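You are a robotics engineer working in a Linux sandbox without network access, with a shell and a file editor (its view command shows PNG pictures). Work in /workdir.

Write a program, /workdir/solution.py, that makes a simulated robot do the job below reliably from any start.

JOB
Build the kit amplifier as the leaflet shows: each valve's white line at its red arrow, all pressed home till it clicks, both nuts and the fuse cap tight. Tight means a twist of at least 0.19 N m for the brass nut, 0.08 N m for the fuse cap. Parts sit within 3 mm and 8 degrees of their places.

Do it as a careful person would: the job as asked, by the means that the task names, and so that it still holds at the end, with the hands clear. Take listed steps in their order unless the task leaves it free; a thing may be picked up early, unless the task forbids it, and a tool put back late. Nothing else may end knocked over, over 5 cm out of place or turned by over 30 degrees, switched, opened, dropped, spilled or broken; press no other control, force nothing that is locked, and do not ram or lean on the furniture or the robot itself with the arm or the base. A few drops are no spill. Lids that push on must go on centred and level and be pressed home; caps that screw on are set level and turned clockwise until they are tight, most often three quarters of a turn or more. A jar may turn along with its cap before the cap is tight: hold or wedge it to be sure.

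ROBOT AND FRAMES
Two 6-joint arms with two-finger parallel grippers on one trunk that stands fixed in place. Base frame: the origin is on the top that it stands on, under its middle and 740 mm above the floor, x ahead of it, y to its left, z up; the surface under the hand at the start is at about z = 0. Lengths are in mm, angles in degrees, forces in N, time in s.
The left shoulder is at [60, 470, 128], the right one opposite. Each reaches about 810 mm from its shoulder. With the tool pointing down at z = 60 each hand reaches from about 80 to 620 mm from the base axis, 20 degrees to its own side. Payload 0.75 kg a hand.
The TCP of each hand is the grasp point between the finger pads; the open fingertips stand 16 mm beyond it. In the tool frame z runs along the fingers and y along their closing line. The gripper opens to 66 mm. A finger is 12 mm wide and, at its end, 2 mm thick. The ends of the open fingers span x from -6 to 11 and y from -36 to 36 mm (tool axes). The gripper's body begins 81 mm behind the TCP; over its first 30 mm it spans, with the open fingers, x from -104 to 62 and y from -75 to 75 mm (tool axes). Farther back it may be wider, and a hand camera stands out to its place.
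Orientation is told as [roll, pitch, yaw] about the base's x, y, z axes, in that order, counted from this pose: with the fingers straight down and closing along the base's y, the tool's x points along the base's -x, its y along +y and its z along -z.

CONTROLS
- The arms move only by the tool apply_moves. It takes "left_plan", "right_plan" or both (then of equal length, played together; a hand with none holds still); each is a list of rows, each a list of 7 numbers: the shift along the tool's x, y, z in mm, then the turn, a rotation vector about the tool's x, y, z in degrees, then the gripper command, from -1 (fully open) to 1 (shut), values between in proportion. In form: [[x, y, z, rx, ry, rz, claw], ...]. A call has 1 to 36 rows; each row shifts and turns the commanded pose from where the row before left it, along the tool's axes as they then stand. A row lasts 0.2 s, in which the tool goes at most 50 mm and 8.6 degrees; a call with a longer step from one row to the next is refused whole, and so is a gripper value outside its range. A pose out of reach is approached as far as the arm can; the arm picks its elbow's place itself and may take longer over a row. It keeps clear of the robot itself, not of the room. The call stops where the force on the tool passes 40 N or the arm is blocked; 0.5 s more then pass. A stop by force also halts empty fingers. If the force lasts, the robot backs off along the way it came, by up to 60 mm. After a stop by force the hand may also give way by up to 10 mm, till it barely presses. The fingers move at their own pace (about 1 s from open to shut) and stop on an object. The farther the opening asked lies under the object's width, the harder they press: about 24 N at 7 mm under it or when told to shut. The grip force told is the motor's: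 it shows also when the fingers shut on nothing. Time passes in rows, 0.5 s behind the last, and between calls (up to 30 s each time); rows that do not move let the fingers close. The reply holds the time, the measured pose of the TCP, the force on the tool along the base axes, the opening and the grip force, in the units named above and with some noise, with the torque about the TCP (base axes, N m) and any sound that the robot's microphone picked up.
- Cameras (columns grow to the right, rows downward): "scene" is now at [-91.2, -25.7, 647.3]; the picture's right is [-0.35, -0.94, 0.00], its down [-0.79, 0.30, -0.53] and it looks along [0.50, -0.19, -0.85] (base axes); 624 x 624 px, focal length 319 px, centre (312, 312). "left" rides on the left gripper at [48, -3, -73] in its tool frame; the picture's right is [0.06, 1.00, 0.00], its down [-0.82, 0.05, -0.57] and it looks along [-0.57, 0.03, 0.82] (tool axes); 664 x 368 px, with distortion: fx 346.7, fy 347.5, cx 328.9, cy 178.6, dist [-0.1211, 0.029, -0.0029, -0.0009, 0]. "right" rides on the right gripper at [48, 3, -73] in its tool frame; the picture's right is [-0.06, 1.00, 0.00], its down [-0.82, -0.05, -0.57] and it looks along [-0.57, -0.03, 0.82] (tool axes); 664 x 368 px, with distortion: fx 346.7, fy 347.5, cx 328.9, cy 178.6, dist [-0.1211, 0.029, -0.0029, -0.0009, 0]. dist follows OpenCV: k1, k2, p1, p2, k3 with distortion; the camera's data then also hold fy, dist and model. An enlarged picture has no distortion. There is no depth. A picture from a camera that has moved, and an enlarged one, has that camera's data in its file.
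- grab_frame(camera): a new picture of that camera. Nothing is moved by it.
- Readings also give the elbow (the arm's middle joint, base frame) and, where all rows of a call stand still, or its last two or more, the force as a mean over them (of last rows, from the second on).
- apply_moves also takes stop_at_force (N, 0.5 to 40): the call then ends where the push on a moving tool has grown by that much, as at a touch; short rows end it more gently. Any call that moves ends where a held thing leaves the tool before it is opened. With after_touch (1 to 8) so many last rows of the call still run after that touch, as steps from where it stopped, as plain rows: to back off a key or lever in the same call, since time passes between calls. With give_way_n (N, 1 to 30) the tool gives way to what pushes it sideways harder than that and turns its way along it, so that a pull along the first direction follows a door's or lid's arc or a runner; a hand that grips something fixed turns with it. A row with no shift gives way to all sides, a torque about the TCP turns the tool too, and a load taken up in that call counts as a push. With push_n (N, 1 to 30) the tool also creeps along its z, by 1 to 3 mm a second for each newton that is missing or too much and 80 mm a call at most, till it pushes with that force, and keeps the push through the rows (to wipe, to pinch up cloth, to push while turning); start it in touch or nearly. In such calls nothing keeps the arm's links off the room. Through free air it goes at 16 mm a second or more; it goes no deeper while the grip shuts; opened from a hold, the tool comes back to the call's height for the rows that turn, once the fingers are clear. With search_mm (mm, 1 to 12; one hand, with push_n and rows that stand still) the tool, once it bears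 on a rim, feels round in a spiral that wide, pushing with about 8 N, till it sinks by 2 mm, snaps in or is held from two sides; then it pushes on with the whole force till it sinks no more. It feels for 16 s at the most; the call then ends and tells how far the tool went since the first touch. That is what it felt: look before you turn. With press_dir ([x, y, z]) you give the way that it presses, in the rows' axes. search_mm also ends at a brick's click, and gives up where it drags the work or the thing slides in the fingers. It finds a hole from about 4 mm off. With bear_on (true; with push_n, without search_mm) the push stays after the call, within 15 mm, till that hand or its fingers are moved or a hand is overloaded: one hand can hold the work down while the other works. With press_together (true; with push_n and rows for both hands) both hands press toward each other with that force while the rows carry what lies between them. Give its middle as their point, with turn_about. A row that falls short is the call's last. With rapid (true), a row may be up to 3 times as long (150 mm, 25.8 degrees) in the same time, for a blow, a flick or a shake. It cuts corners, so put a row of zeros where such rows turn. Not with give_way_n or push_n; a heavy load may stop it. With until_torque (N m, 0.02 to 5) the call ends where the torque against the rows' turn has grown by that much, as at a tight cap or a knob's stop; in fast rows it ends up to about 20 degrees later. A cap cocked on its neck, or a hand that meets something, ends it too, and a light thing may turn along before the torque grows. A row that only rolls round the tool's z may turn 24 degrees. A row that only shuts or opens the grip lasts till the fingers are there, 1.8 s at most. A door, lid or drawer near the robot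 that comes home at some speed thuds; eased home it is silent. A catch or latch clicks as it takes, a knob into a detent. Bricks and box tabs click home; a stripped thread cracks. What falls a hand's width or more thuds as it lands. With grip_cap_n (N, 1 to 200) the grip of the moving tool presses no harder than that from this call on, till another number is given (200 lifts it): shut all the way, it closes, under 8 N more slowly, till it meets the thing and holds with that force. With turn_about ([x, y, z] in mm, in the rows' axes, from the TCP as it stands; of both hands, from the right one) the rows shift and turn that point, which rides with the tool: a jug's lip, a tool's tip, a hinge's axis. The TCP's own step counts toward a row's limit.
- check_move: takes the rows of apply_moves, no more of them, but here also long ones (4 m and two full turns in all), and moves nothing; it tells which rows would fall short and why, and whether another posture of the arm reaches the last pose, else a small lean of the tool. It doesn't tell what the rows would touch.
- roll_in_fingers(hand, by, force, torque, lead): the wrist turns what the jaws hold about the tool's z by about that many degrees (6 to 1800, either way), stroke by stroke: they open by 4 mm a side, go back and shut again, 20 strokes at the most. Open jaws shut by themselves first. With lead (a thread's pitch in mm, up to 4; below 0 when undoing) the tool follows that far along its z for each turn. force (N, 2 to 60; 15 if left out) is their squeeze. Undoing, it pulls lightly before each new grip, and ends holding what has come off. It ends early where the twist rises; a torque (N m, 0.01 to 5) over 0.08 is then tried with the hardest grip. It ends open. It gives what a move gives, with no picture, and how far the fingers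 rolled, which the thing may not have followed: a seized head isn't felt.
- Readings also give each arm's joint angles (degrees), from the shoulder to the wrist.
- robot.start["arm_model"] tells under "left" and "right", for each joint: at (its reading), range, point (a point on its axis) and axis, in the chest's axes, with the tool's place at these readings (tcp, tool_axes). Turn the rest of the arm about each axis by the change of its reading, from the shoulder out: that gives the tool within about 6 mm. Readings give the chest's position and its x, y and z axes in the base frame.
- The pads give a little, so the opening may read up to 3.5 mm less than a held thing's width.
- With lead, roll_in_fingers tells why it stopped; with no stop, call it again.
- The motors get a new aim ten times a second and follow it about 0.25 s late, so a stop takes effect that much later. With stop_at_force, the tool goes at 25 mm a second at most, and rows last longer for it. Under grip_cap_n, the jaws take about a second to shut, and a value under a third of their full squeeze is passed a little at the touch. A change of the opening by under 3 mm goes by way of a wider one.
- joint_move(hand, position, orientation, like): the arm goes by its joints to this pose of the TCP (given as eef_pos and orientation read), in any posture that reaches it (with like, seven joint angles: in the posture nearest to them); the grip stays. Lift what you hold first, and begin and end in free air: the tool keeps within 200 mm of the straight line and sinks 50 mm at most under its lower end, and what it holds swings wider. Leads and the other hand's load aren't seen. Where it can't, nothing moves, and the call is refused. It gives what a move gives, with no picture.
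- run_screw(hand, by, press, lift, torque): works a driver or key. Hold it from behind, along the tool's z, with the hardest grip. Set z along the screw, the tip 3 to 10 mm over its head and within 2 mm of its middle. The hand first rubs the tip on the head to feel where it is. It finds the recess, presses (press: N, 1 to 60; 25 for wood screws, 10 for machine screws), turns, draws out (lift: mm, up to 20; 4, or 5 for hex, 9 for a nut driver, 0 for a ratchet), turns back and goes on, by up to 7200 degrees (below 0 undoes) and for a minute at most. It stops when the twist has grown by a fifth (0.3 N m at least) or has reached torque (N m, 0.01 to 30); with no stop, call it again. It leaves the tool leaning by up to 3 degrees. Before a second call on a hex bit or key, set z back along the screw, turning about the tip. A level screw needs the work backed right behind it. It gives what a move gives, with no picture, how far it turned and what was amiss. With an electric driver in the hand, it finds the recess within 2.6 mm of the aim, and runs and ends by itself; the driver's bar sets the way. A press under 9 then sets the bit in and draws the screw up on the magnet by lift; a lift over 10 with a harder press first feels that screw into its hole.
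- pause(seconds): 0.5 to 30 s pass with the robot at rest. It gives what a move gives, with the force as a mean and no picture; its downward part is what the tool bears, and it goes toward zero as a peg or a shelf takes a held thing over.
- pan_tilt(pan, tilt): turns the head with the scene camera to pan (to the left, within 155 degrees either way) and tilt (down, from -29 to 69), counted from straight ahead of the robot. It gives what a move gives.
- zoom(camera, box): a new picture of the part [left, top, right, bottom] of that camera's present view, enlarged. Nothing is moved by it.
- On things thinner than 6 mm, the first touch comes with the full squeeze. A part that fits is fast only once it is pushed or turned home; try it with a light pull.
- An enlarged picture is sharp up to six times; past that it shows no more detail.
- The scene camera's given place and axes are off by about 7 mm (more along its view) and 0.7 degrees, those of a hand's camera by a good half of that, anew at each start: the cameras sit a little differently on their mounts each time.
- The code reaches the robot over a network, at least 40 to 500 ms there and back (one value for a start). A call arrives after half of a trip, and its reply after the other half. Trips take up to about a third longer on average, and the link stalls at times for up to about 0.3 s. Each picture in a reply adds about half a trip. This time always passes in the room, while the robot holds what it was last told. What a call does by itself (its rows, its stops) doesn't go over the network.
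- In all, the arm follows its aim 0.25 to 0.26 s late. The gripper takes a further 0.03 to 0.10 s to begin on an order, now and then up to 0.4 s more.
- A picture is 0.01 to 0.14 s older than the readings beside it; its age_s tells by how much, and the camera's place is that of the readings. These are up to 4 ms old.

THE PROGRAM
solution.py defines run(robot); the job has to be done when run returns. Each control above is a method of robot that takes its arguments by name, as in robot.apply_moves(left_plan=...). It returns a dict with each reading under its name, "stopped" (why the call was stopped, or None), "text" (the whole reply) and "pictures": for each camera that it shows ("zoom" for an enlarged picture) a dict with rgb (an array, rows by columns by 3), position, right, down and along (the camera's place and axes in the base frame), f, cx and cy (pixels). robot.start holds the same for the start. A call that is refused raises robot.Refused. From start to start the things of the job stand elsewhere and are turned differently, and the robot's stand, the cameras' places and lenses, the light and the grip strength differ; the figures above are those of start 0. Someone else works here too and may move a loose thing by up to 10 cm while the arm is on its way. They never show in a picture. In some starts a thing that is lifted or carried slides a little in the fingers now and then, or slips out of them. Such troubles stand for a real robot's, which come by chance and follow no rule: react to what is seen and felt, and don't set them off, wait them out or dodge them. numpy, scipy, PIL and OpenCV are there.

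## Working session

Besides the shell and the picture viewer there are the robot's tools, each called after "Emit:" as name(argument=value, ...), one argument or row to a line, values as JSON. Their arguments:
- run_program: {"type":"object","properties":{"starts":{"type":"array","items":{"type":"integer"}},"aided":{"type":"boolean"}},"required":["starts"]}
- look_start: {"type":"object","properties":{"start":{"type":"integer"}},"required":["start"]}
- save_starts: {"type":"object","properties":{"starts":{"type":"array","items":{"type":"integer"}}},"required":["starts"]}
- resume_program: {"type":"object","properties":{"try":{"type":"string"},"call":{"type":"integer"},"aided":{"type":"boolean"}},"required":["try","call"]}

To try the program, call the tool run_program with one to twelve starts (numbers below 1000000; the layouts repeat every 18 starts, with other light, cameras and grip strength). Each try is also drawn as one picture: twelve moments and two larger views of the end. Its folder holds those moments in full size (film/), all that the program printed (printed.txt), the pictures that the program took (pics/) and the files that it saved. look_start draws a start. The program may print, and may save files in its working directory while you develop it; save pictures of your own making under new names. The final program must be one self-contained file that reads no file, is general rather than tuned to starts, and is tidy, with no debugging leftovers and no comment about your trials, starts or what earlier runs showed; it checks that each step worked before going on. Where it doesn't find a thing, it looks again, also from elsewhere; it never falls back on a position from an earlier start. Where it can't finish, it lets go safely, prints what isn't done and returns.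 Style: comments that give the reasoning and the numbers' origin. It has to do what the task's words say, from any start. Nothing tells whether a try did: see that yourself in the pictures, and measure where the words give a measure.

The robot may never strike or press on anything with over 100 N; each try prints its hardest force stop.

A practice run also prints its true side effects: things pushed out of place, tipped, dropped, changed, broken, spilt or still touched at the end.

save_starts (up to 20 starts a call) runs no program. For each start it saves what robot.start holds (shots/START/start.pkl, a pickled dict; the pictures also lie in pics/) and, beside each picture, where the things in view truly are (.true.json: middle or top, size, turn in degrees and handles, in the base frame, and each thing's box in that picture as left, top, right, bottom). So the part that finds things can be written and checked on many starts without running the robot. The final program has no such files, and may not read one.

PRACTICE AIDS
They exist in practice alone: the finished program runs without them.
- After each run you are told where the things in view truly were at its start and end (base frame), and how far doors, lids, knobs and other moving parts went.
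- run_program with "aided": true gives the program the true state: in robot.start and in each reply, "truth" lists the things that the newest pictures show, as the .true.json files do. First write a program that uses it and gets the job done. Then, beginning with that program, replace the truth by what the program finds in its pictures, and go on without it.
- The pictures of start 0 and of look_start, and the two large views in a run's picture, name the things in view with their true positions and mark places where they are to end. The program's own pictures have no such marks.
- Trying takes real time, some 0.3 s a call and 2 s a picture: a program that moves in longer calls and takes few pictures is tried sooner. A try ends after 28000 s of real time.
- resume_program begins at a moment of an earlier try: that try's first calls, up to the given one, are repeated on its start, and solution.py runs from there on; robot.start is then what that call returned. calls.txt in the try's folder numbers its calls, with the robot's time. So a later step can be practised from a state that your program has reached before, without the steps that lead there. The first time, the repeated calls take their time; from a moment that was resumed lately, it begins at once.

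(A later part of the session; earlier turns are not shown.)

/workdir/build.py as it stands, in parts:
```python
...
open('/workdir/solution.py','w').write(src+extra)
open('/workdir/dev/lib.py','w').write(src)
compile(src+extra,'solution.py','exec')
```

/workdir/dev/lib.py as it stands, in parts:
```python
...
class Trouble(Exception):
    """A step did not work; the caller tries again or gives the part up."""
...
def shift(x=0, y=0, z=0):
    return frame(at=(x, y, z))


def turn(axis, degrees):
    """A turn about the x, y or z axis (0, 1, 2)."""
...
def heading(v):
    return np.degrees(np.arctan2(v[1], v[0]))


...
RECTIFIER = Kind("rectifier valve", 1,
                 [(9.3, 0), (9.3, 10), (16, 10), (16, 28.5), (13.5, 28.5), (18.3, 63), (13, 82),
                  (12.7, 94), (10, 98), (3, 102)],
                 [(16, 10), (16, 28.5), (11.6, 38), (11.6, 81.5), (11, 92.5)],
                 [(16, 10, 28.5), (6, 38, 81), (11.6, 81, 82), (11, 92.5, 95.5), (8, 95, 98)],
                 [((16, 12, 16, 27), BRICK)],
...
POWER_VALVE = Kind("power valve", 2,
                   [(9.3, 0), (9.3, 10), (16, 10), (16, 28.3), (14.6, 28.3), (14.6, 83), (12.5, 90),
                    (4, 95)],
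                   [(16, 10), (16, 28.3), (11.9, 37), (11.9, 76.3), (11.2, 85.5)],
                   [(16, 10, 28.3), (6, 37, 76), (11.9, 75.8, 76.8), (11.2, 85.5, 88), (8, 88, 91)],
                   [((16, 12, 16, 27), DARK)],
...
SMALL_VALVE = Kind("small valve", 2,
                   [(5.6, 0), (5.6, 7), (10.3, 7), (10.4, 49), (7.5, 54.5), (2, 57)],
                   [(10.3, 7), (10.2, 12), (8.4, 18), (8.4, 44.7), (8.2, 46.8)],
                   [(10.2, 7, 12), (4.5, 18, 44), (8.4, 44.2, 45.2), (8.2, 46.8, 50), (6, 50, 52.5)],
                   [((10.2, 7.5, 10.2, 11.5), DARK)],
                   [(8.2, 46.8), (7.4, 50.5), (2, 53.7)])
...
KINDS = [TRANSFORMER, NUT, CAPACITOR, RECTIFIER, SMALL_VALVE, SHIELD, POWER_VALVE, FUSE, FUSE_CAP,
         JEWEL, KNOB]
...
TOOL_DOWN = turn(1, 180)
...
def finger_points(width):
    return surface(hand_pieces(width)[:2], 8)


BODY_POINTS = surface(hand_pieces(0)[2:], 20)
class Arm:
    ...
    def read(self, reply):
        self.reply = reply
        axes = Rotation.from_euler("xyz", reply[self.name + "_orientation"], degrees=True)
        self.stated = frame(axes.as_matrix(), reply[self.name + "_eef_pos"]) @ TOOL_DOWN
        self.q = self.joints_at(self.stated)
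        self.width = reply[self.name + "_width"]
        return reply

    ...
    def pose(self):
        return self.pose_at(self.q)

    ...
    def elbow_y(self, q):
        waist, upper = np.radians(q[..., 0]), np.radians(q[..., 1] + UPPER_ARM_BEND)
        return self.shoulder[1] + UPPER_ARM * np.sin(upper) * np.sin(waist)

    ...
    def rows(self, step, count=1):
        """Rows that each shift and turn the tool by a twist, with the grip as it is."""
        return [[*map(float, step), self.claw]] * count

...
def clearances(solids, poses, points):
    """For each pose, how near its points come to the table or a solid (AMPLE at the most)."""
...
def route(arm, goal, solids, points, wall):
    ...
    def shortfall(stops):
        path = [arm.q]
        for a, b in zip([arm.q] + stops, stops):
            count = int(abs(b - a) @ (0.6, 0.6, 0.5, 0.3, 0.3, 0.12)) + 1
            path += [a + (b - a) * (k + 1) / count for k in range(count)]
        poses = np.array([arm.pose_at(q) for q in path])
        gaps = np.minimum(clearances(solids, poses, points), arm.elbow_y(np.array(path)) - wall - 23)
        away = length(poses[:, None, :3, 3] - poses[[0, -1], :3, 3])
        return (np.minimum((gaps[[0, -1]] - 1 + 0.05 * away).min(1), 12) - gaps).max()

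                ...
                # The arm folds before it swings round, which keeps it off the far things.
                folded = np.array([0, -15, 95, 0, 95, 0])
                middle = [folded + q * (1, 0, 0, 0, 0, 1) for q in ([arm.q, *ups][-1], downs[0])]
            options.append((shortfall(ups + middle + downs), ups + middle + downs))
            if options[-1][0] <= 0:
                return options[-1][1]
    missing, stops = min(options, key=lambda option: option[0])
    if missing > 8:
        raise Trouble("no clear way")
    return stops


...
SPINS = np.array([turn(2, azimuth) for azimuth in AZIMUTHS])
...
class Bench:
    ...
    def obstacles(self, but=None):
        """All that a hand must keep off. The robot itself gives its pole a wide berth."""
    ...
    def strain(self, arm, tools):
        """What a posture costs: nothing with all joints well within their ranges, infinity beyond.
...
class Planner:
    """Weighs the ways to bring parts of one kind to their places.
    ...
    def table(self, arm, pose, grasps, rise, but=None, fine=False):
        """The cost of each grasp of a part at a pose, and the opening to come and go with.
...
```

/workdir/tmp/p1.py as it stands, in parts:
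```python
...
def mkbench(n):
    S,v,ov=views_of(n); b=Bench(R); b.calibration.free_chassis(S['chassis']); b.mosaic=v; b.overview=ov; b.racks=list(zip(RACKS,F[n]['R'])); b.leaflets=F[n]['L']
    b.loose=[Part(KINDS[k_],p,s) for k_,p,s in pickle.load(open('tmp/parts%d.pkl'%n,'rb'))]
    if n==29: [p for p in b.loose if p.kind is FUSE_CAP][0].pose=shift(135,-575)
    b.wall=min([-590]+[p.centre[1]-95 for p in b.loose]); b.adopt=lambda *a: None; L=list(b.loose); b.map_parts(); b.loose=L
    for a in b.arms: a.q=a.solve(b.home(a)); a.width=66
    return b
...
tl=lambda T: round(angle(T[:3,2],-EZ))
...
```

```bash
cd /workdir; cat > tmp/p2.py <<'E'
import sys; sys.path[:0]=['dev','tmp']
from p1 import *
import p1, lib
np.set_printoptions(precision=1)
for n,kind in ((20,RECTIFIER),(21,SMALL_VALVE),(23,POWER_VALVE),(29,SMALL_VALVE)):
    b=mkbench(n); part=[p for p in b.loose if p.kind is kind and not p.upright][0]; a=b.arms[1]
    b.loose=[p for p in b.loose if KINDS.index(p.kind)>=KINDS.index(kind) and (p.kind is not kind or p is part)]
    pl=Planner(b,kind); c,o=pl.table(a,part.pose,pl.grasps,25,part); print(n,kind.name,part.centre,heading(part.pose[:,2]),'min',c.min(1))
    so=b.obstacles(part); rows=[]
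    for h in np.arange(20,kind.height-8,6):
      for d in (5,11,14):
        for tilt in (-90,-75,-60,-45,-30,30,45,60,75,90):
            T=part.pose@SPINS@shift(z=h)@turn(1,tilt)@TOOL_DOWN@shift(z=-d); s=b.strain(a,T); ok=np.isfinite(s)&(T[:,2,2]<-.3)
            if ok.any():
                g=clearances(so,T[ok],finger_points(2*np.interp(h,*kind.profile.T[::-1])+4)); gb=clearances(so,T[ok],BODY_POINTS); k=np.minimum(g,gb).argmax(); rows.append((round(min(g[k],gb[k]),1),h,d,tilt,tl(T[ok][k]),round(s[ok][k],1)))
    print(*[np.array(r) for r in sorted(rows,reverse=True)[:10]]); print(*[np.array(r) for r in sorted([r for r in rows if abs(r[3])<=60],reverse=True)[:6]])
E
python3 tmp/p2.py
cat > tmp/p3.py <<'E'
import sys,re; sys.path[:0]=['dev','tmp']
s=open('dev/lib.py').read().replace('''        return (np.minimum((gaps[[0, -1]] - 1''','''        sh=np.minimum((gaps[[0, -1]] - 1 + 0.05 * away).min(1), 12) - gaps; k=sh.argmax(); arm.dbg=getattr(arm,'dbg',[])+[(round(sh[k],1),k,len(sh),poses[k][:3,3].round(),gaps[[0,k,-1]].round(1),path[k].round(),round(arm.elbow_y(path[k])))]
        return (np.minimum((gaps[[0, -1]] - 1''').replace('''        raise Trouble("no clear way")''','''        print('NOWAY',start[:3,3],goal[:3,3],wall,*arm.dbg[-len(options):][::3],sep='\\n   '); raise Trouble("no clear way")''')
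import types; m=types.ModuleType('lib'); exec(s,m.__dict__); sys.modules['lib']=m
exec(open('tmp/p1.py').read())
E
python3 tmp/p3.py 22 24 2>&1 | cut -c1-220
```

```text
20 rectifier valve [ 322.8 -280.7   32.2] 159.98972690703488 min [inf inf inf inf inf inf inf inf inf inf inf inf inf inf inf inf inf inf]
[15.2 26.  14.  90.  21.   0. ] [ 15.1  26.   14.  -90.   13.    0. ] [ 13.9  26.   11.  -90.   21.    0. ] [13.7 26.  11.  90.  21.   0. ] [ 13.4  32.   14.  -90.   13.    0. ] [13.3 20.  14.  90.   8.   0. ] [ 13.2  20.   14.  -90.    8.    0. ] [ 13.1  20.   14.  -75.    7.    0. ] [12.8 32.  14.  90.  13.   0. ] [12.3 20.  14.  75.   7.   0. ]
[11.6 92.  14.  45.  51.   4.4] [11.1 92.  14.  30.  60.   2.6] [ 10.4  92.   14.  -45.   51.    3.4] [ 9.4 92.  11.  45.  51.   4.2] [ 9.3 92.  14.  60.  36.   3.3] [  9.2  92.   14.  -60.   36.    3.3]
21 small valve [ 353.  -199.8   10.3] -11.875485682193627 min [inf inf inf inf inf inf inf inf inf inf inf inf inf inf inf inf inf inf]
[  2.4  38.   14.  -90.   20.    0.2] [ 2.3 32.  14.  90.  20.   0.2] [  1.8  32.   14.  -90.   20.    0.2] [  1.4  32.   14.  -75.   25.    0.3] [  1.4  26.   14.  -75.   25.    0.3] [ 1.2 26.  14.  75.  25.   0.8] [ 1.1 38.  14.  90.  20.   0.2] [ 1.1 32.  14.  75.  25.   0.9] [ 1.1 26.  14.  90.  20.   0.2] [  0.7  20.   14.  -90.   30.    0.6]
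[  0.4  32.   14.  -60.   32.    0.2] [  0.4  20.   14.  -60.   36.    0.3] [  0.3  26.   14.  -60.   36.    0.3] [-0.1 32.  14.  60.  32.   0.3] [-0.1 20.  14.  60.  36.   1.5] [-0.2 26.  14.  60.  36.   1.5]
23 power valve [ 339.6 -182.3   15.3] 149.53075305080114 min [inf inf inf inf inf inf inf inf inf inf inf inf inf inf inf inf inf inf]
[ 8.8 20.  14.  90.  10.   0. ] [  8.3  20.   14.  -90.   10.    0. ] [  8.  26.  14. -90.  10.   0.] [  7.9  32.   14.  -90.   10.    0. ] [ 7.4 26.  14.  90.  10.   0. ] [ 7.3 32.  14.  90.  10.   0. ] [  6.5  44.   14.  -90.   20.    0.1] [ 6.5 38.  14.  90.  20.   0.1] [  6.5  38.   14.  -90.   20.    0.1] [  6.4  62.   14.  -90.   20.    0.1]
[  3.5  26.   14.  -60.   36.    0.9] [  3.5  20.   14.  -60.   36.    0.9] [  3.3  32.   14.  -60.   36.    0.9] [ 3.  20.  14.  60.  36.   0.9] [ 2.2 26.  14.  60.  36.   0.9] [  2.   38.   14.  -60.   36.    0.9]
29 small valve [ 352.5 -445.3   10.1] -67.95849965368471 min [inf inf inf inf inf inf inf inf inf inf inf inf inf inf inf inf inf inf]
[ 3.4 38.  14.  90.  10.   0. ] [  3.4  38.   14.  -90.   10.    0. ] [  3.4  32.   14.  -90.   10.    0. ] [  3.3  32.   14.  -75.   15.    0.1] [ 3.2 32.  14.  90.  10.   0. ] [ 3.1 32.  14.  75.  15.   0.1] [ 2.7 26.  14.  90.  10.   0. ] [ 2.6 32.  11.  90.   0.   0. ] [  2.4  32.   14.  -60.   32.    0.3] [  2.4  26.   14.  -90.   10.    0. ]
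[  2.4  32.   14.  -60.   32.    0.3] [ 1.9 32.  14.  60.  32.   0.4] [  1.7  38.   14.  -60.   32.    0.3] [  1.6  26.   14.  -45.   46.    0.4] [  1.6  26.   14.  -60.   30.    0.2] [ 1.3 26.  11.  60.  30.   0.2]
NOWAY
   [ 210. -138.  129.]
   [  -1. -249.   66.]
   -590
   (np.float64(13.9), np.int64(69), 88, array([  -1., -249.,  143.]), array([14., -2., 20.]), array([104., -31., 136.,   1.,  63.,  -6.]), -569)
   (np.float64(23.9), np.int64(112), 144, array([  -1., -249.,  216.]), array([ 14., -12.,  20.]), array([104., -33., 123.,   1.,  78.,  -6.]), -579)
   (np.float64(23.9), np.int64(89), 121, array([  -1., -249.,  216.]), array([ 14., -12.,  20.]), array([104., -33., 123.,   1.,  78.,  -6.]), -579)
NOWAY
   [  -3. -242.   57.]
   [ 209. -139.  124.]
   -590
   (np.float64(9.8), np.int64(23), 83, array([  -3., -242.,  157.]), array([20.,  2., 10.]), array([105., -30., 133.,   1.,  65.,  -6.]), -565)
   (np.float64(16.6), np.int64(36), 138, array([  -3., -242.,  232.]), array([20., -5., 10.]), array([105., -31., 119.,   1.,  80.,  -5.]), -572)
   (np.float64(16.6), np.int64(36), 121, array([  -3., -242.,  232.]), array([20., -5., 10.]), array([105., -31., 119.,   1.,  80.,  -5.]), -572)
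22 36s relays 4 fuse cap 1:!no clear way r^12/9!no clear way in 12 c1.2
NOWAY
   [ 150. -371.   69.]
   [ 250. -107.  158.]
   -599.0223808097717
   (np.float64(15.5), np.int64(23), 100, array([ 150., -371.,  169.]), array([20., -4.,  8.]), array([ 57., -36., 134.,  -6.,  92., 148.]), -579)
   (np.float64(17.6), np.int64(31), 160, array([ 150., -371.,  219.]), array([20., -6.,  8.]), array([ 57., -37., 125.,  -7., 102., 147.]), -582)
   (np.float64(17.6), np.int64(31), 131, array([ 150., -371.,  219.]), array([20., -6.,  8.]), array([ 57., -37., 125.,  -7., 102., 147.]), -582)
24 40s relays 3 valve shield 1: r^12/9!no clear way in 12 c0.7
```

```bash
cd /workdir; ls; wc -l src/*.py dev/*.py
```

```text
build.py
dev
mont.py
pics
runs
shots
solution.py
src
start0
tmp
   136 src/10_geometry.py
   232 src/20_edges.py
    87 src/30_chassis.py
   137 src/35_parts.py
    58 src/37_furniture.py
   285 src/38_finding.py
   339 src/40_arm.py
    74 src/50_room.py
   295 src/60_bench.py
   190 src/70_plan.py
    23 src/80_job.py
    94 dev/ba0.py
    24 dev/ba1.py
    28 dev/ba2.py
    21 dev/cam0.py
    53 dev/data.py
    15 dev/e1.py
   138 dev/e2.py
    22 dev/e3.py
    23 dev/e4.py
    57 dev/e_base.py
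    16 dev/hooks.py
    27 dev/jm.py
    30 dev/jm2.py
    25 dev/kin0.py
    29 dev/kin1.py
  1856 dev/lib.py
    32 dev/reg1.py
    27 dev/reg2.py
     9 dev/t1.py
     1 dev/v.py
    32 dev/x0.py
  4415 total
```

```bash
cd /workdir; cat build.py; cat src/10_geometry.py src/40_arm.py
```

```text
import sys,glob
src=''.join(open(f).read() for f in sorted(glob.glob('/workdir/src/*.py')))
extra=''.join('\n\n'+open(f).read() for f in sys.argv[1:])
open('/workdir/solution.py','w').write(src+extra)
open('/workdir/dev/lib.py','w').write(src)
compile(src+extra,'solution.py','exec')
"""Builds the kit amplifier in the order of its leaflet."""
import copy

import cv2
import numpy as np
from scipy.spatial.transform import Rotation

cv2.setNumThreads(1)

# Lengths are in mm and angles in degrees. A pose is a 4 x 4 matrix; a twist is a shift and a
# rotation vector, six numbers in all.

EX, EY, EZ = np.eye(3)


class Trouble(Exception):
    """A step did not work; the caller tries again or gives the part up."""


def frame(axes=None, at=(0, 0, 0)):
    pose = np.eye(4)
    pose[:3, 3] = at
    if axes is not None:
        pose[:3, :3] = axes
    return pose


def shift(x=0, y=0, z=0):
    return frame(at=(x, y, z))


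def turn(axis, degrees):
    """A turn about the x, y or z axis (0, 1, 2)."""
    i, j = (axis + 1) % 3, (axis + 2) % 3
    pose = np.eye(4)
    pose[i, i] = pose[j, j] = np.cos(np.radians(degrees))
    pose[j, i] = np.sin(np.radians(degrees))
    pose[i, j] = -pose[j, i]
    return pose


def twist(x):
    return frame(cv2.Rodrigues(np.radians(np.asarray(x[3:], float)))[0], x[:3])


def untwist(pose):
    return np.r_[pose[:3, 3], Rotation.from_matrix(pose[:3, :3]).as_rotvec(degrees=True)]


def inverse(pose):
    return frame(pose[:3, :3].T, -pose[:3, 3] @ pose[:3, :3])


def put(pose, points):
    return np.asarray(points, float) @ pose[:3, :3].T + pose[:3, 3]


def between(a, b, share):
    return a @ twist(share * untwist(inverse(a) @ b))


def length(v):
    return np.sqrt(np.einsum("...i,...i", v, v))


def unit(v):
    return v / (length(v)[..., None] + 1e-12)


def heading(v):
    return np.degrees(np.arctan2(v[1], v[0]))


def wrap(degrees):
    return (degrees + 180) % 360 - 180


def angle(a, b):
    return np.degrees(np.arctan2(length(np.cross(a, b)), a @ b))


def lean(pose):
    """How far the z axis of a pose is off the vertical."""
    return angle(pose[:3, 2], EZ)


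def derivative(function, x, step=0.01):
    at = function(x)
    return at, np.array([(function(x + d) - at) / step for d in step * np.eye(len(x))]).T


def lifted(pose, height):
    return shift(z=height) @ pose


class Solid:
    """A box (half its length and width) or a drum (its radius) on the xy plane of a pose."""

    def __init__(self, pose, height, radius=0.0, half=(0, 0)):
        self.centred = pose @ shift(z=height / 2)
        self.back = inverse(self.centred)
        self.half, self.radius = np.array([*half, height / 2]), radius
        extent = abs(pose[:3, :3]) @ self.half + radius * length(pose[:3, :2])
        middle = put(pose, height / 2 * EZ)
        self.low, self.high = middle - extent, middle + extent

    def corners(self):
        rim = arc(0, 0, 0, 1, 24)[:, :3] * self.radius + np.sign(arc(0, 0, 0, 1, 24)[:, :3]) * self.half
        return put(self.centred, np.vstack([rim - self.half * EZ, rim + self.half * EZ]))

    def gap(self, points):
        """How far points lie outside; below zero within."""
        out = abs(put(self.back, points)) - self.half
        side = length(np.maximum(out[:, :2], 0)) + np.minimum(out[:, :2].max(1), 0) - self.radius
        out = np.stack([side, out[:, 2]], 1)
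        return length(np.maximum(out, 0)) + np.minimum(out.max(1), 0)

    def hides(self, points, eye):
        start = put(self.back, points)
        way = put(self.back, eye) - start + 1e-9
        size = self.half + (self.radius, self.radius, 0)
        ends = (-size - start) / way, (size - start) / way
        enters = np.maximum(np.minimum(*ends).max(1), 0)
        leaves = np.minimum(np.maximum(*ends).min(1), 1)
        if not self.radius:
            return enters < leaves
        nearest = -(start * way)[:, :2].sum(1) / (way[:, :2] ** 2).sum(1)
        nearest = start + np.clip(nearest, enters, leaves)[:, None] * way
        return (enters < leaves) & (length(nearest[:, :2]) < self.radius)


def unhidden(rows, eye, solids):
    """The rows whose first three numbers are a point that no solid hides."""
    for solid in solids:
        rows = rows[~solid.hides(rows[:, :3], eye)]
    return rows


# ---------------------------------------------------------------------------------------------
# The arms. Links and ranges are those of robot.start["arm_model"]; both arms are counted with
# the right arm's signs, and the joint that has no range is left out.
# ---------------------------------------------------------------------------------------------

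UPPER_ARM, UPPER_ARM_BEND = np.hypot(60, 300), np.degrees(np.arctan2(60, 300))
FOREARM, WRIST_TO_TCP, OPENING = 300.0, 199.7, 66.0
TOOL_DOWN = turn(1, 180)
# Kept a few degrees inside the true ranges, and clear of the straight elbow and wrist.
JOINT_LOW = np.array([-165, -95, 24, -150, 12, -170])
JOINT_HIGH = np.array([165, 66, 168, 150, 123, 170])


def links(shoulder, q):
    """Frames at the six joints (the axes are z, y, y, z, y, z) and at the TCP."""
    waist = shift(*shoulder) @ turn(2, q[0])
    upper = waist @ turn(1, q[1])
    elbow = upper @ shift(60, 0, 300) @ turn(1, q[2])
    forearm = elbow @ turn(2, q[3])
    wrist = forearm @ shift(z=FOREARM) @ turn(1, q[4])
    hand = wrist @ turn(2, q[5])
    return waist, upper, elbow, forearm, wrist, hand, hand @ shift(z=WRIST_TO_TCP)


def joints(shoulder, tools):
    """Joint angles for tool poses, elbow up; NaN where one is too far off."""
    wrist = tools[..., :3, 3] - WRIST_TO_TCP * tools[..., :3, 2] - shoulder
    cosine = (length(wrist) ** 2 - UPPER_ARM ** 2 - FOREARM ** 2) / (2 * UPPER_ARM * FOREARM)
    bend = np.arccos(np.where(abs(cosine) < 1, cosine, np.nan))
    waist = np.arctan2(wrist[..., 1], wrist[..., 0])
    upper = (np.arctan2(length(wrist[..., :2]), wrist[..., 2])
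             - np.arctan2(FOREARM * np.sin(bend), UPPER_ARM + FOREARM * np.cos(bend)))
    # The rows of the tool's axes, turned back by the waist and by the forearm's pitch.
    x, y, z = np.moveaxis(tools[..., :3, :3], -2, 0)
    c, s = np.cos(waist)[..., None], np.sin(waist)[..., None]
    x, y = c * x + s * y, c * y - s * x
    c, s = np.cos(upper + bend)[..., None], np.sin(upper + bend)[..., None]
    x, z = c * x - s * z, s * x + c * z
    q = [waist, upper, bend, np.arctan2(y[..., 2], x[..., 2]),
         np.arctan2(np.hypot(x[..., 2], y[..., 2]), z[..., 2]), np.arctan2(z[..., 1], -z[..., 0])]
    return np.degrees(np.stack(q, -1)) + (0, -UPPER_ARM_BEND, UPPER_ARM_BEND, 0, 0, 0)


def slack(q):
    """How far each joint hangs from its command, and how far its friction lets it trail.

    Both follow the levers of the links' weights; the factors are fitted to steps in free air.
    """
    a = np.radians([q[1] + UPPER_ARM_BEND, q[1] + q[2], q[3], q[4]])
    (upper, fore, roll, pitch), c = np.sin(a), np.cos(a)
    hand = fore * c[3] + c[1] * pitch * c[2]
    sag = (0, 1.1 * upper + 0.6 * fore + 0.1 * hand, 0.55 * fore + 0.1 * hand,
           -0.55 * fore * pitch * roll, 0.35 * (c[1] * pitch + fore * c[3] * c[2]), 0)
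    band = 0.25, max(0.48 * (upper + fore + 0.67 * hand) - 0.05, 0.15), 0.45, 0.15, 0.1, 0.22
    return np.array(sag), np.array(band)


class Calibration:
    """A Kalman filter for all that the readings get wrong.

    For each arm: six joint offsets, its camera's seat (a twist) and the give of its three
    pitch joints under their own weight. Then the scene camera's seat and the chassis's pose.
    Every picture of the chassis ties them together.
    """

    ARM = {"left": slice(0, 15), "right": slice(15, 30)}
    SEAT = {"left": slice(6, 12), "right": slice(21, 27), "scene": slice(30, 36)}
    CHASSIS = slice(36, 42)

    def __init__(self):
        arm = [1.5, 1.5, 1.5, 2.5, 2.5, 2.5] + [3] * 3 + [0.4] * 3 + [0.4] * 3
        self.x = np.zeros(42)
        self.covariance = np.diag(np.array(arm * 2 + [6, 6, 9] + [0.6] * 3 + [1] * 6) ** 2)
        self.anchor = np.eye(4)
        self.arms = {}

    def free_chassis(self, rough):
        """Forgets where the chassis was; it still stands flat on the table."""
        self.anchor = rough
        self.x[self.CHASSIS] = 0
        self.covariance[self.CHASSIS] = self.covariance[:, self.CHASSIS] = 0
        self.covariance[self.CHASSIS, self.CHASSIS] = np.diag(
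            np.array([20, 20, 0.5, 0.03, 0.03, 4]) ** 2)

    def chassis(self, x=None):
        return self.anchor @ twist((self.x if x is None else x)[self.CHASSIS])

    def offsets(self, name, q, x=None):
        """True minus read joint angles. The give follows the lever of the links beyond."""
        own = (self.x if x is None else x)[self.ARM[name]]
        upper, fore, hand = np.sin(np.radians(np.cumsum(q[[1, 2, 4]]) + (UPPER_ARM_BEND, 0, 0)))
        return own[:6] + (0, own[12] * (upper + 0.6 * fore + 0.2 * hand),
                          own[13] * (fore + 0.3 * hand), 0, own[14] * hand, 0)

    def camera(self, view, x=None):
        x = self.x if x is None else x
        seat = twist(x[self.SEAT[view.camera]])
        if view.camera == "scene":
            return view.stated @ seat
        arm = self.arms[view.camera]
        q = view.joints + self.offsets(arm.name, view.joints, x)
        return links(arm.shoulder, q)[-1] @ arm.mount @ seat

    def apparent(self, view):
        """How the chassis's apparent pose in a view depends on the state, and its covariance."""
        back = inverse(self.chassis()) @ self.camera(view)
        _, slopes = derivative(
            lambda x: untwist(back @ inverse(self.camera(view, x)) @ self.chassis(x)), self.x)
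        # What no constant explains, about the camera: 0.25 mm and 0.05 degrees a picture.
        _, loose = derivative(lambda x: untwist(back @ twist(x) @ inverse(back)), np.zeros(6))
        noise = loose @ np.diag(np.array([0.25] * 3 + [0.05] * 3) ** 2) @ loose.T
        return slopes, noise, slopes @ self.covariance @ slopes.T + noise

    def learn(self, view, fit, slopes, noise):
        """Takes in a fit that was made with the expectation from apparent() as its prior."""
        expected = slopes @ self.covariance @ slopes.T + noise
        gain = self.covariance @ slopes.T @ np.linalg.inv(expected)
        seen, before = inverse(view.pose) @ fit.pose, self.x
        for _ in range(3):
            miss = untwist(inverse(self.chassis()) @ self.camera(view) @ seen)
            self.x = before + gain @ (miss + slopes @ (self.x - before))
        self.covariance = self.covariance - gain @ (expected - fit.covariance) @ gain.T
        if view.camera != "scene":
            # Load and posture change the offsets a little, so the filter never quite freezes.
            first = self.ARM[view.camera].start
            self.covariance[range(first, first + 6), range(first, first + 6)] += 0.02 ** 2
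        view.pose = self.chassis() @ inverse(seen)


def hand_pieces(width):
    """The gripper's convex pieces, the fingers first: rectangles (x, x, y, y, z) in the tool frame."""
    fingers = [[(-6, 7, s * width / 2, s * (width / 2 + 2.5), 16.5),
                (-27, 31, s * (width / 2 + 2), s * (width / 2 + 21), -45),
                (-23, 23, s * (width / 2 + 3), s * (width / 2 + 24), -75)] for s in (-1, 1)]
    body = [(-26, 26, -76, 76, -75, -102), (26, 60, -13, 13, -68, -110),
            (-112, 30, -28, 28, -97, -140), (-36, 36, -36, 36, -140, -235)]
    return [np.array(piece, float) for piece in
            fingers + [[box[:5], box[:4] + box[5:]] for box in body]]


def corners(piece):
    return piece[:, [[0, 2, 4], [0, 3, 4], [1, 3, 4], [1, 2, 4]]].reshape(-1, 3)


def surface(pieces, step):
    """Points all over some pieces of the gripper, no farther apart than the step."""
    points = []
    for piece in pieces:
        for a, b in zip(piece, piece[1:]):
            for share in np.linspace(0, 1, int(abs(b[4] - a[4]) / step) + 2):
                x0, x1, y0, y1, z = a + share * (b - a)
                x, y = np.meshgrid(np.linspace(x0, x1, int(abs(x1 - x0) / step) + 2),
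                                   np.linspace(y0, y1, int(abs(y1 - y0) / step) + 2))
                outer = (x == x0) | (x == x1) | (y == y0) | (y == y1) | (share == 0)
                points.append(np.stack([x, y, 0 * x + z], -1)[outer])
    return np.vstack(points)


def finger_points(width):
    return surface(hand_pieces(width)[:2], 8)


BODY_POINTS = surface(hand_pieces(0)[2:], 20)


class Arm:
    """One arm, moved by true poses of its TCP."""

    def __init__(self, robot, name, calibration):
        self.robot, self.name, self.calibration = robot, name, calibration
        calibration.arms[name] = self
        model = robot.start["arm_model"][name]
        self.shoulder = np.add(robot.start["chest position"], model["point"][1])
        self.signs = np.array([model["axis"][0][2], 1, 1] * 2)[[0, 1, 2, 3, 4, 3]]
        self.read(robot.start)
        self.mount = inverse(self.stated) @ stated_pose(robot.start["pictures"][name])
        self.command = self.stated
        self.synced = False
        self.extra, self.doubt = np.zeros((6, 2)), np.tile(np.diag([0.3, 0.1]) ** 2, (6, 1, 1))
        self.claw = -1.0
        # The part in the fingers, and its pose in the tool frame.
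        self.load = self.hold = None

    def read(self, reply):
        self.reply = reply
        axes = Rotation.from_euler("xyz", reply[self.name + "_orientation"], degrees=True)
        self.stated = frame(axes.as_matrix(), reply[self.name + "_eef_pos"]) @ TOOL_DOWN
        self.q = self.joints_at(self.stated)
        self.width = reply[self.name + "_width"]
        return reply

    def joints_at(self, stated):
        """The joint readings are rounded to 0.1 degree, the pose is finer: use that if it can."""
        told = np.delete(self.reply[self.name + "_joint angles"], 2) * self.signs
        q = joints(self.shoulder, stated)
        return told + wrap(q - told) if q[2] > 20 else told

    def pose_at(self, q):
        return links(self.shoulder, q + self.calibration.offsets(self.name, q))[-1]

    @property
    def pose(self):
        return self.pose_at(self.q)

    def solve(self, pose):
        """Joint readings that give a true pose; None out of reach."""
        q = joints(self.shoulder, pose)
        q = q - self.calibration.offsets(self.name, q - self.calibration.offsets(self.name, q))
        return q if (q > JOINT_LOW).all() and (q < JOINT_HIGH).all() else None

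    def elbow_y(self, q):
        waist, upper = np.radians(q[..., 0]), np.radians(q[..., 1] + UPPER_ARM_BEND)
        return self.shoulder[1] + UPPER_ARM * np.sin(upper) * np.sin(waist)

    def reach(self, pose):
        q = self.solve(pose)
        if q is None:
            raise Trouble("out of reach")
        return q

    def play(self, commands, **options):
        """Plays commanded joint angles, a row for each, split up where a row would be too long."""
        rows = []
        for q in commands:
            goal = links(self.shoulder, q)[-1]
            whole = untwist(inverse(self.command) @ goal)
            count = int(max(length(whole[:3]) / 48, length(whole[3:]) / 8.4)) + 1
            for left in range(count, 0, -1):
                step = untwist(inverse(self.command) @ goal) / left
                self.command = self.command @ twist(step)
                rows.append([*map(float, step), float(self.claw)])
        for first in range(0, len(rows), 36):
            reply = self.send(rows[first:first + 36], **options)
            if reply["stopped"]:
                break
        return reply

    def send(self, rows, **options):
        reply = self.read(self.robot.apply_moves(**{self.name + "_plan": rows}, **options))
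        if reply["stopped"] or "out of reach" in reply["text"] or "push_n" in options:
            # After a stop or a guided move the robot's command is only roughly known.
            self.command, self.synced = self.stated, False
        return reply

    def sync(self):
        """joint_move takes an absolute pose, which makes the command known again. For free air."""
        if self.synced:
            return
        goal = links(self.shoulder, self.resting(self.q))[-1]
        turns = Rotation.from_matrix((goal @ TOOL_DOWN)[:3, :3]).as_euler("xyz", degrees=True)
        try:
            self.read(self.robot.joint_move(
                hand=self.name, position=goal[:3, 3].tolist(), orientation=turns.tolist(),
                like=self.reply[self.name + "_joint angles"]))
            self.command, self.synced = goal, True
        except self.robot.Refused:
            pass

    def resting(self, q):
        """The command under which the joints stay at q."""
        return q - slack(q)[0] - self.extra[:, 0]

    def follow(self, path, touching=False, **options):
        """Runs along joint angles, each command just far enough ahead to make its joint slide.

        The lead is taken back at the end, or the joints would creep on.
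        """
        steps = np.diff([self.q, *path], axis=0)
        ways = np.tanh(steps / 0.06)
        commands = [self.resting(q) + (slack(q)[1] - self.extra[:, 1]) * way
                    for q, way in zip(path, ways)]
        reply = self.play(commands + [commands[-1], self.resting(path[-1])], **options)
        if self.synced and not touching:
            self.learn(self.q - path[-1], ways[-1], abs(steps).sum())
        return reply

    def learn(self, miss, way, travelled):
        """A Kalman filter for each joint: how much more it hangs and how much less it trails than
        slack() says. A joint lands within about 0.12 degree; its sag drifts as the arm travels."""
        self.doubt[:, 0, 0] += min(0.001 * travelled, 0.05)
        self.doubt[:, 1, 1] += 0.0005
        slopes = np.stack([np.ones(6), way], 1) * (abs(way) > 0.8)[:, None]
        both = (self.doubt @ slopes[..., None])[..., 0]
        gain = both / ((both * slopes).sum(1) + 0.12 ** 2)[:, None]
        self.extra = np.clip(self.extra + gain * miss[:, None], (-3, -0.4), (3, 0.2))
        self.doubt -= gain[:, :, None] * both[:, None]

    def settle(self, goal, within=0.8, point=(0, 0, 0)):
        """Nudges the joints till a point of the tool frame is so near to where the goal puts it.

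        Errors in height count half. The wrist joints jump by 0.3 degree when they break free, so
        they are left alone once the tool points right to 0.8 degree.
        """
        for nudges in range(5):
            miss = put(goal, point) - put(self.pose, point)
            askew = length(untwist(inverse(goal) @ self.pose)[3:]) > 0.8
            if nudges == 4 or not askew and length(miss * (1, 1, 0.5)) < within + 0.15 * nudges:
                return length(miss * (1, 1, 0.5))
            if askew:
                self.follow([self.reach(goal)])
            else:
                _, slopes = derivative(
                    lambda q: put(self.pose_at(np.r_[q, self.q[3:]]), point), self.q[:3])
                self.follow([self.q + np.r_[np.linalg.solve(slopes, miss), 0, 0, 0]])

    def sweep(self, *stops):
        """Joint angles from here through the stops, one set for each row, slower at the end."""
        path, q = [], self.q
        for stop in stops:
            marks = [self.pose_at(q + (stop - q) * k / 4) for k in range(5)]
            steps = np.array([untwist(inverse(a) @ b) for a, b in zip(marks, marks[1:])])
            count = int(4 * max(length(steps[:, :3]).max() / 40, length(steps[:, 3:]).max() / 7.5)) + 1
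            path += [q + (stop - q) * (k + 1) / count for k in range(count)]
            q = stop
        before = path[-2] if len(path) > 1 else self.q
        return np.array(path[:-1] + [before + 0.7 * (q - before), q])

    def line(self, goal, step, **options):
        """Goes straight to a pose, by at most so many mm a row."""
        self.sync()
        start = self.pose
        whole = untwist(inverse(start) @ goal)
        count = int(max(length(whole[:3]) / step, length(whole[3:]) / 6)) + 1
        return self.follow(np.array([self.reach(between(start, goal, (k + 1) / count))
                                     for k in range(count)]), **options)

    def rows(self, step, count=1):
        """Rows that each shift and turn the tool by a twist, with the grip as it is."""
        return [[*map(float, step), self.claw]] * count

    def set_opening(self, width):
        """The fingers follow during the next rows."""
        self.claw = float(np.clip(1 - 2 * width / OPENING, -1, 1))

    def jaws(self, width, **options):
        self.set_opening(width)
        return self.send(self.rows(np.zeros(6)), **options)
```

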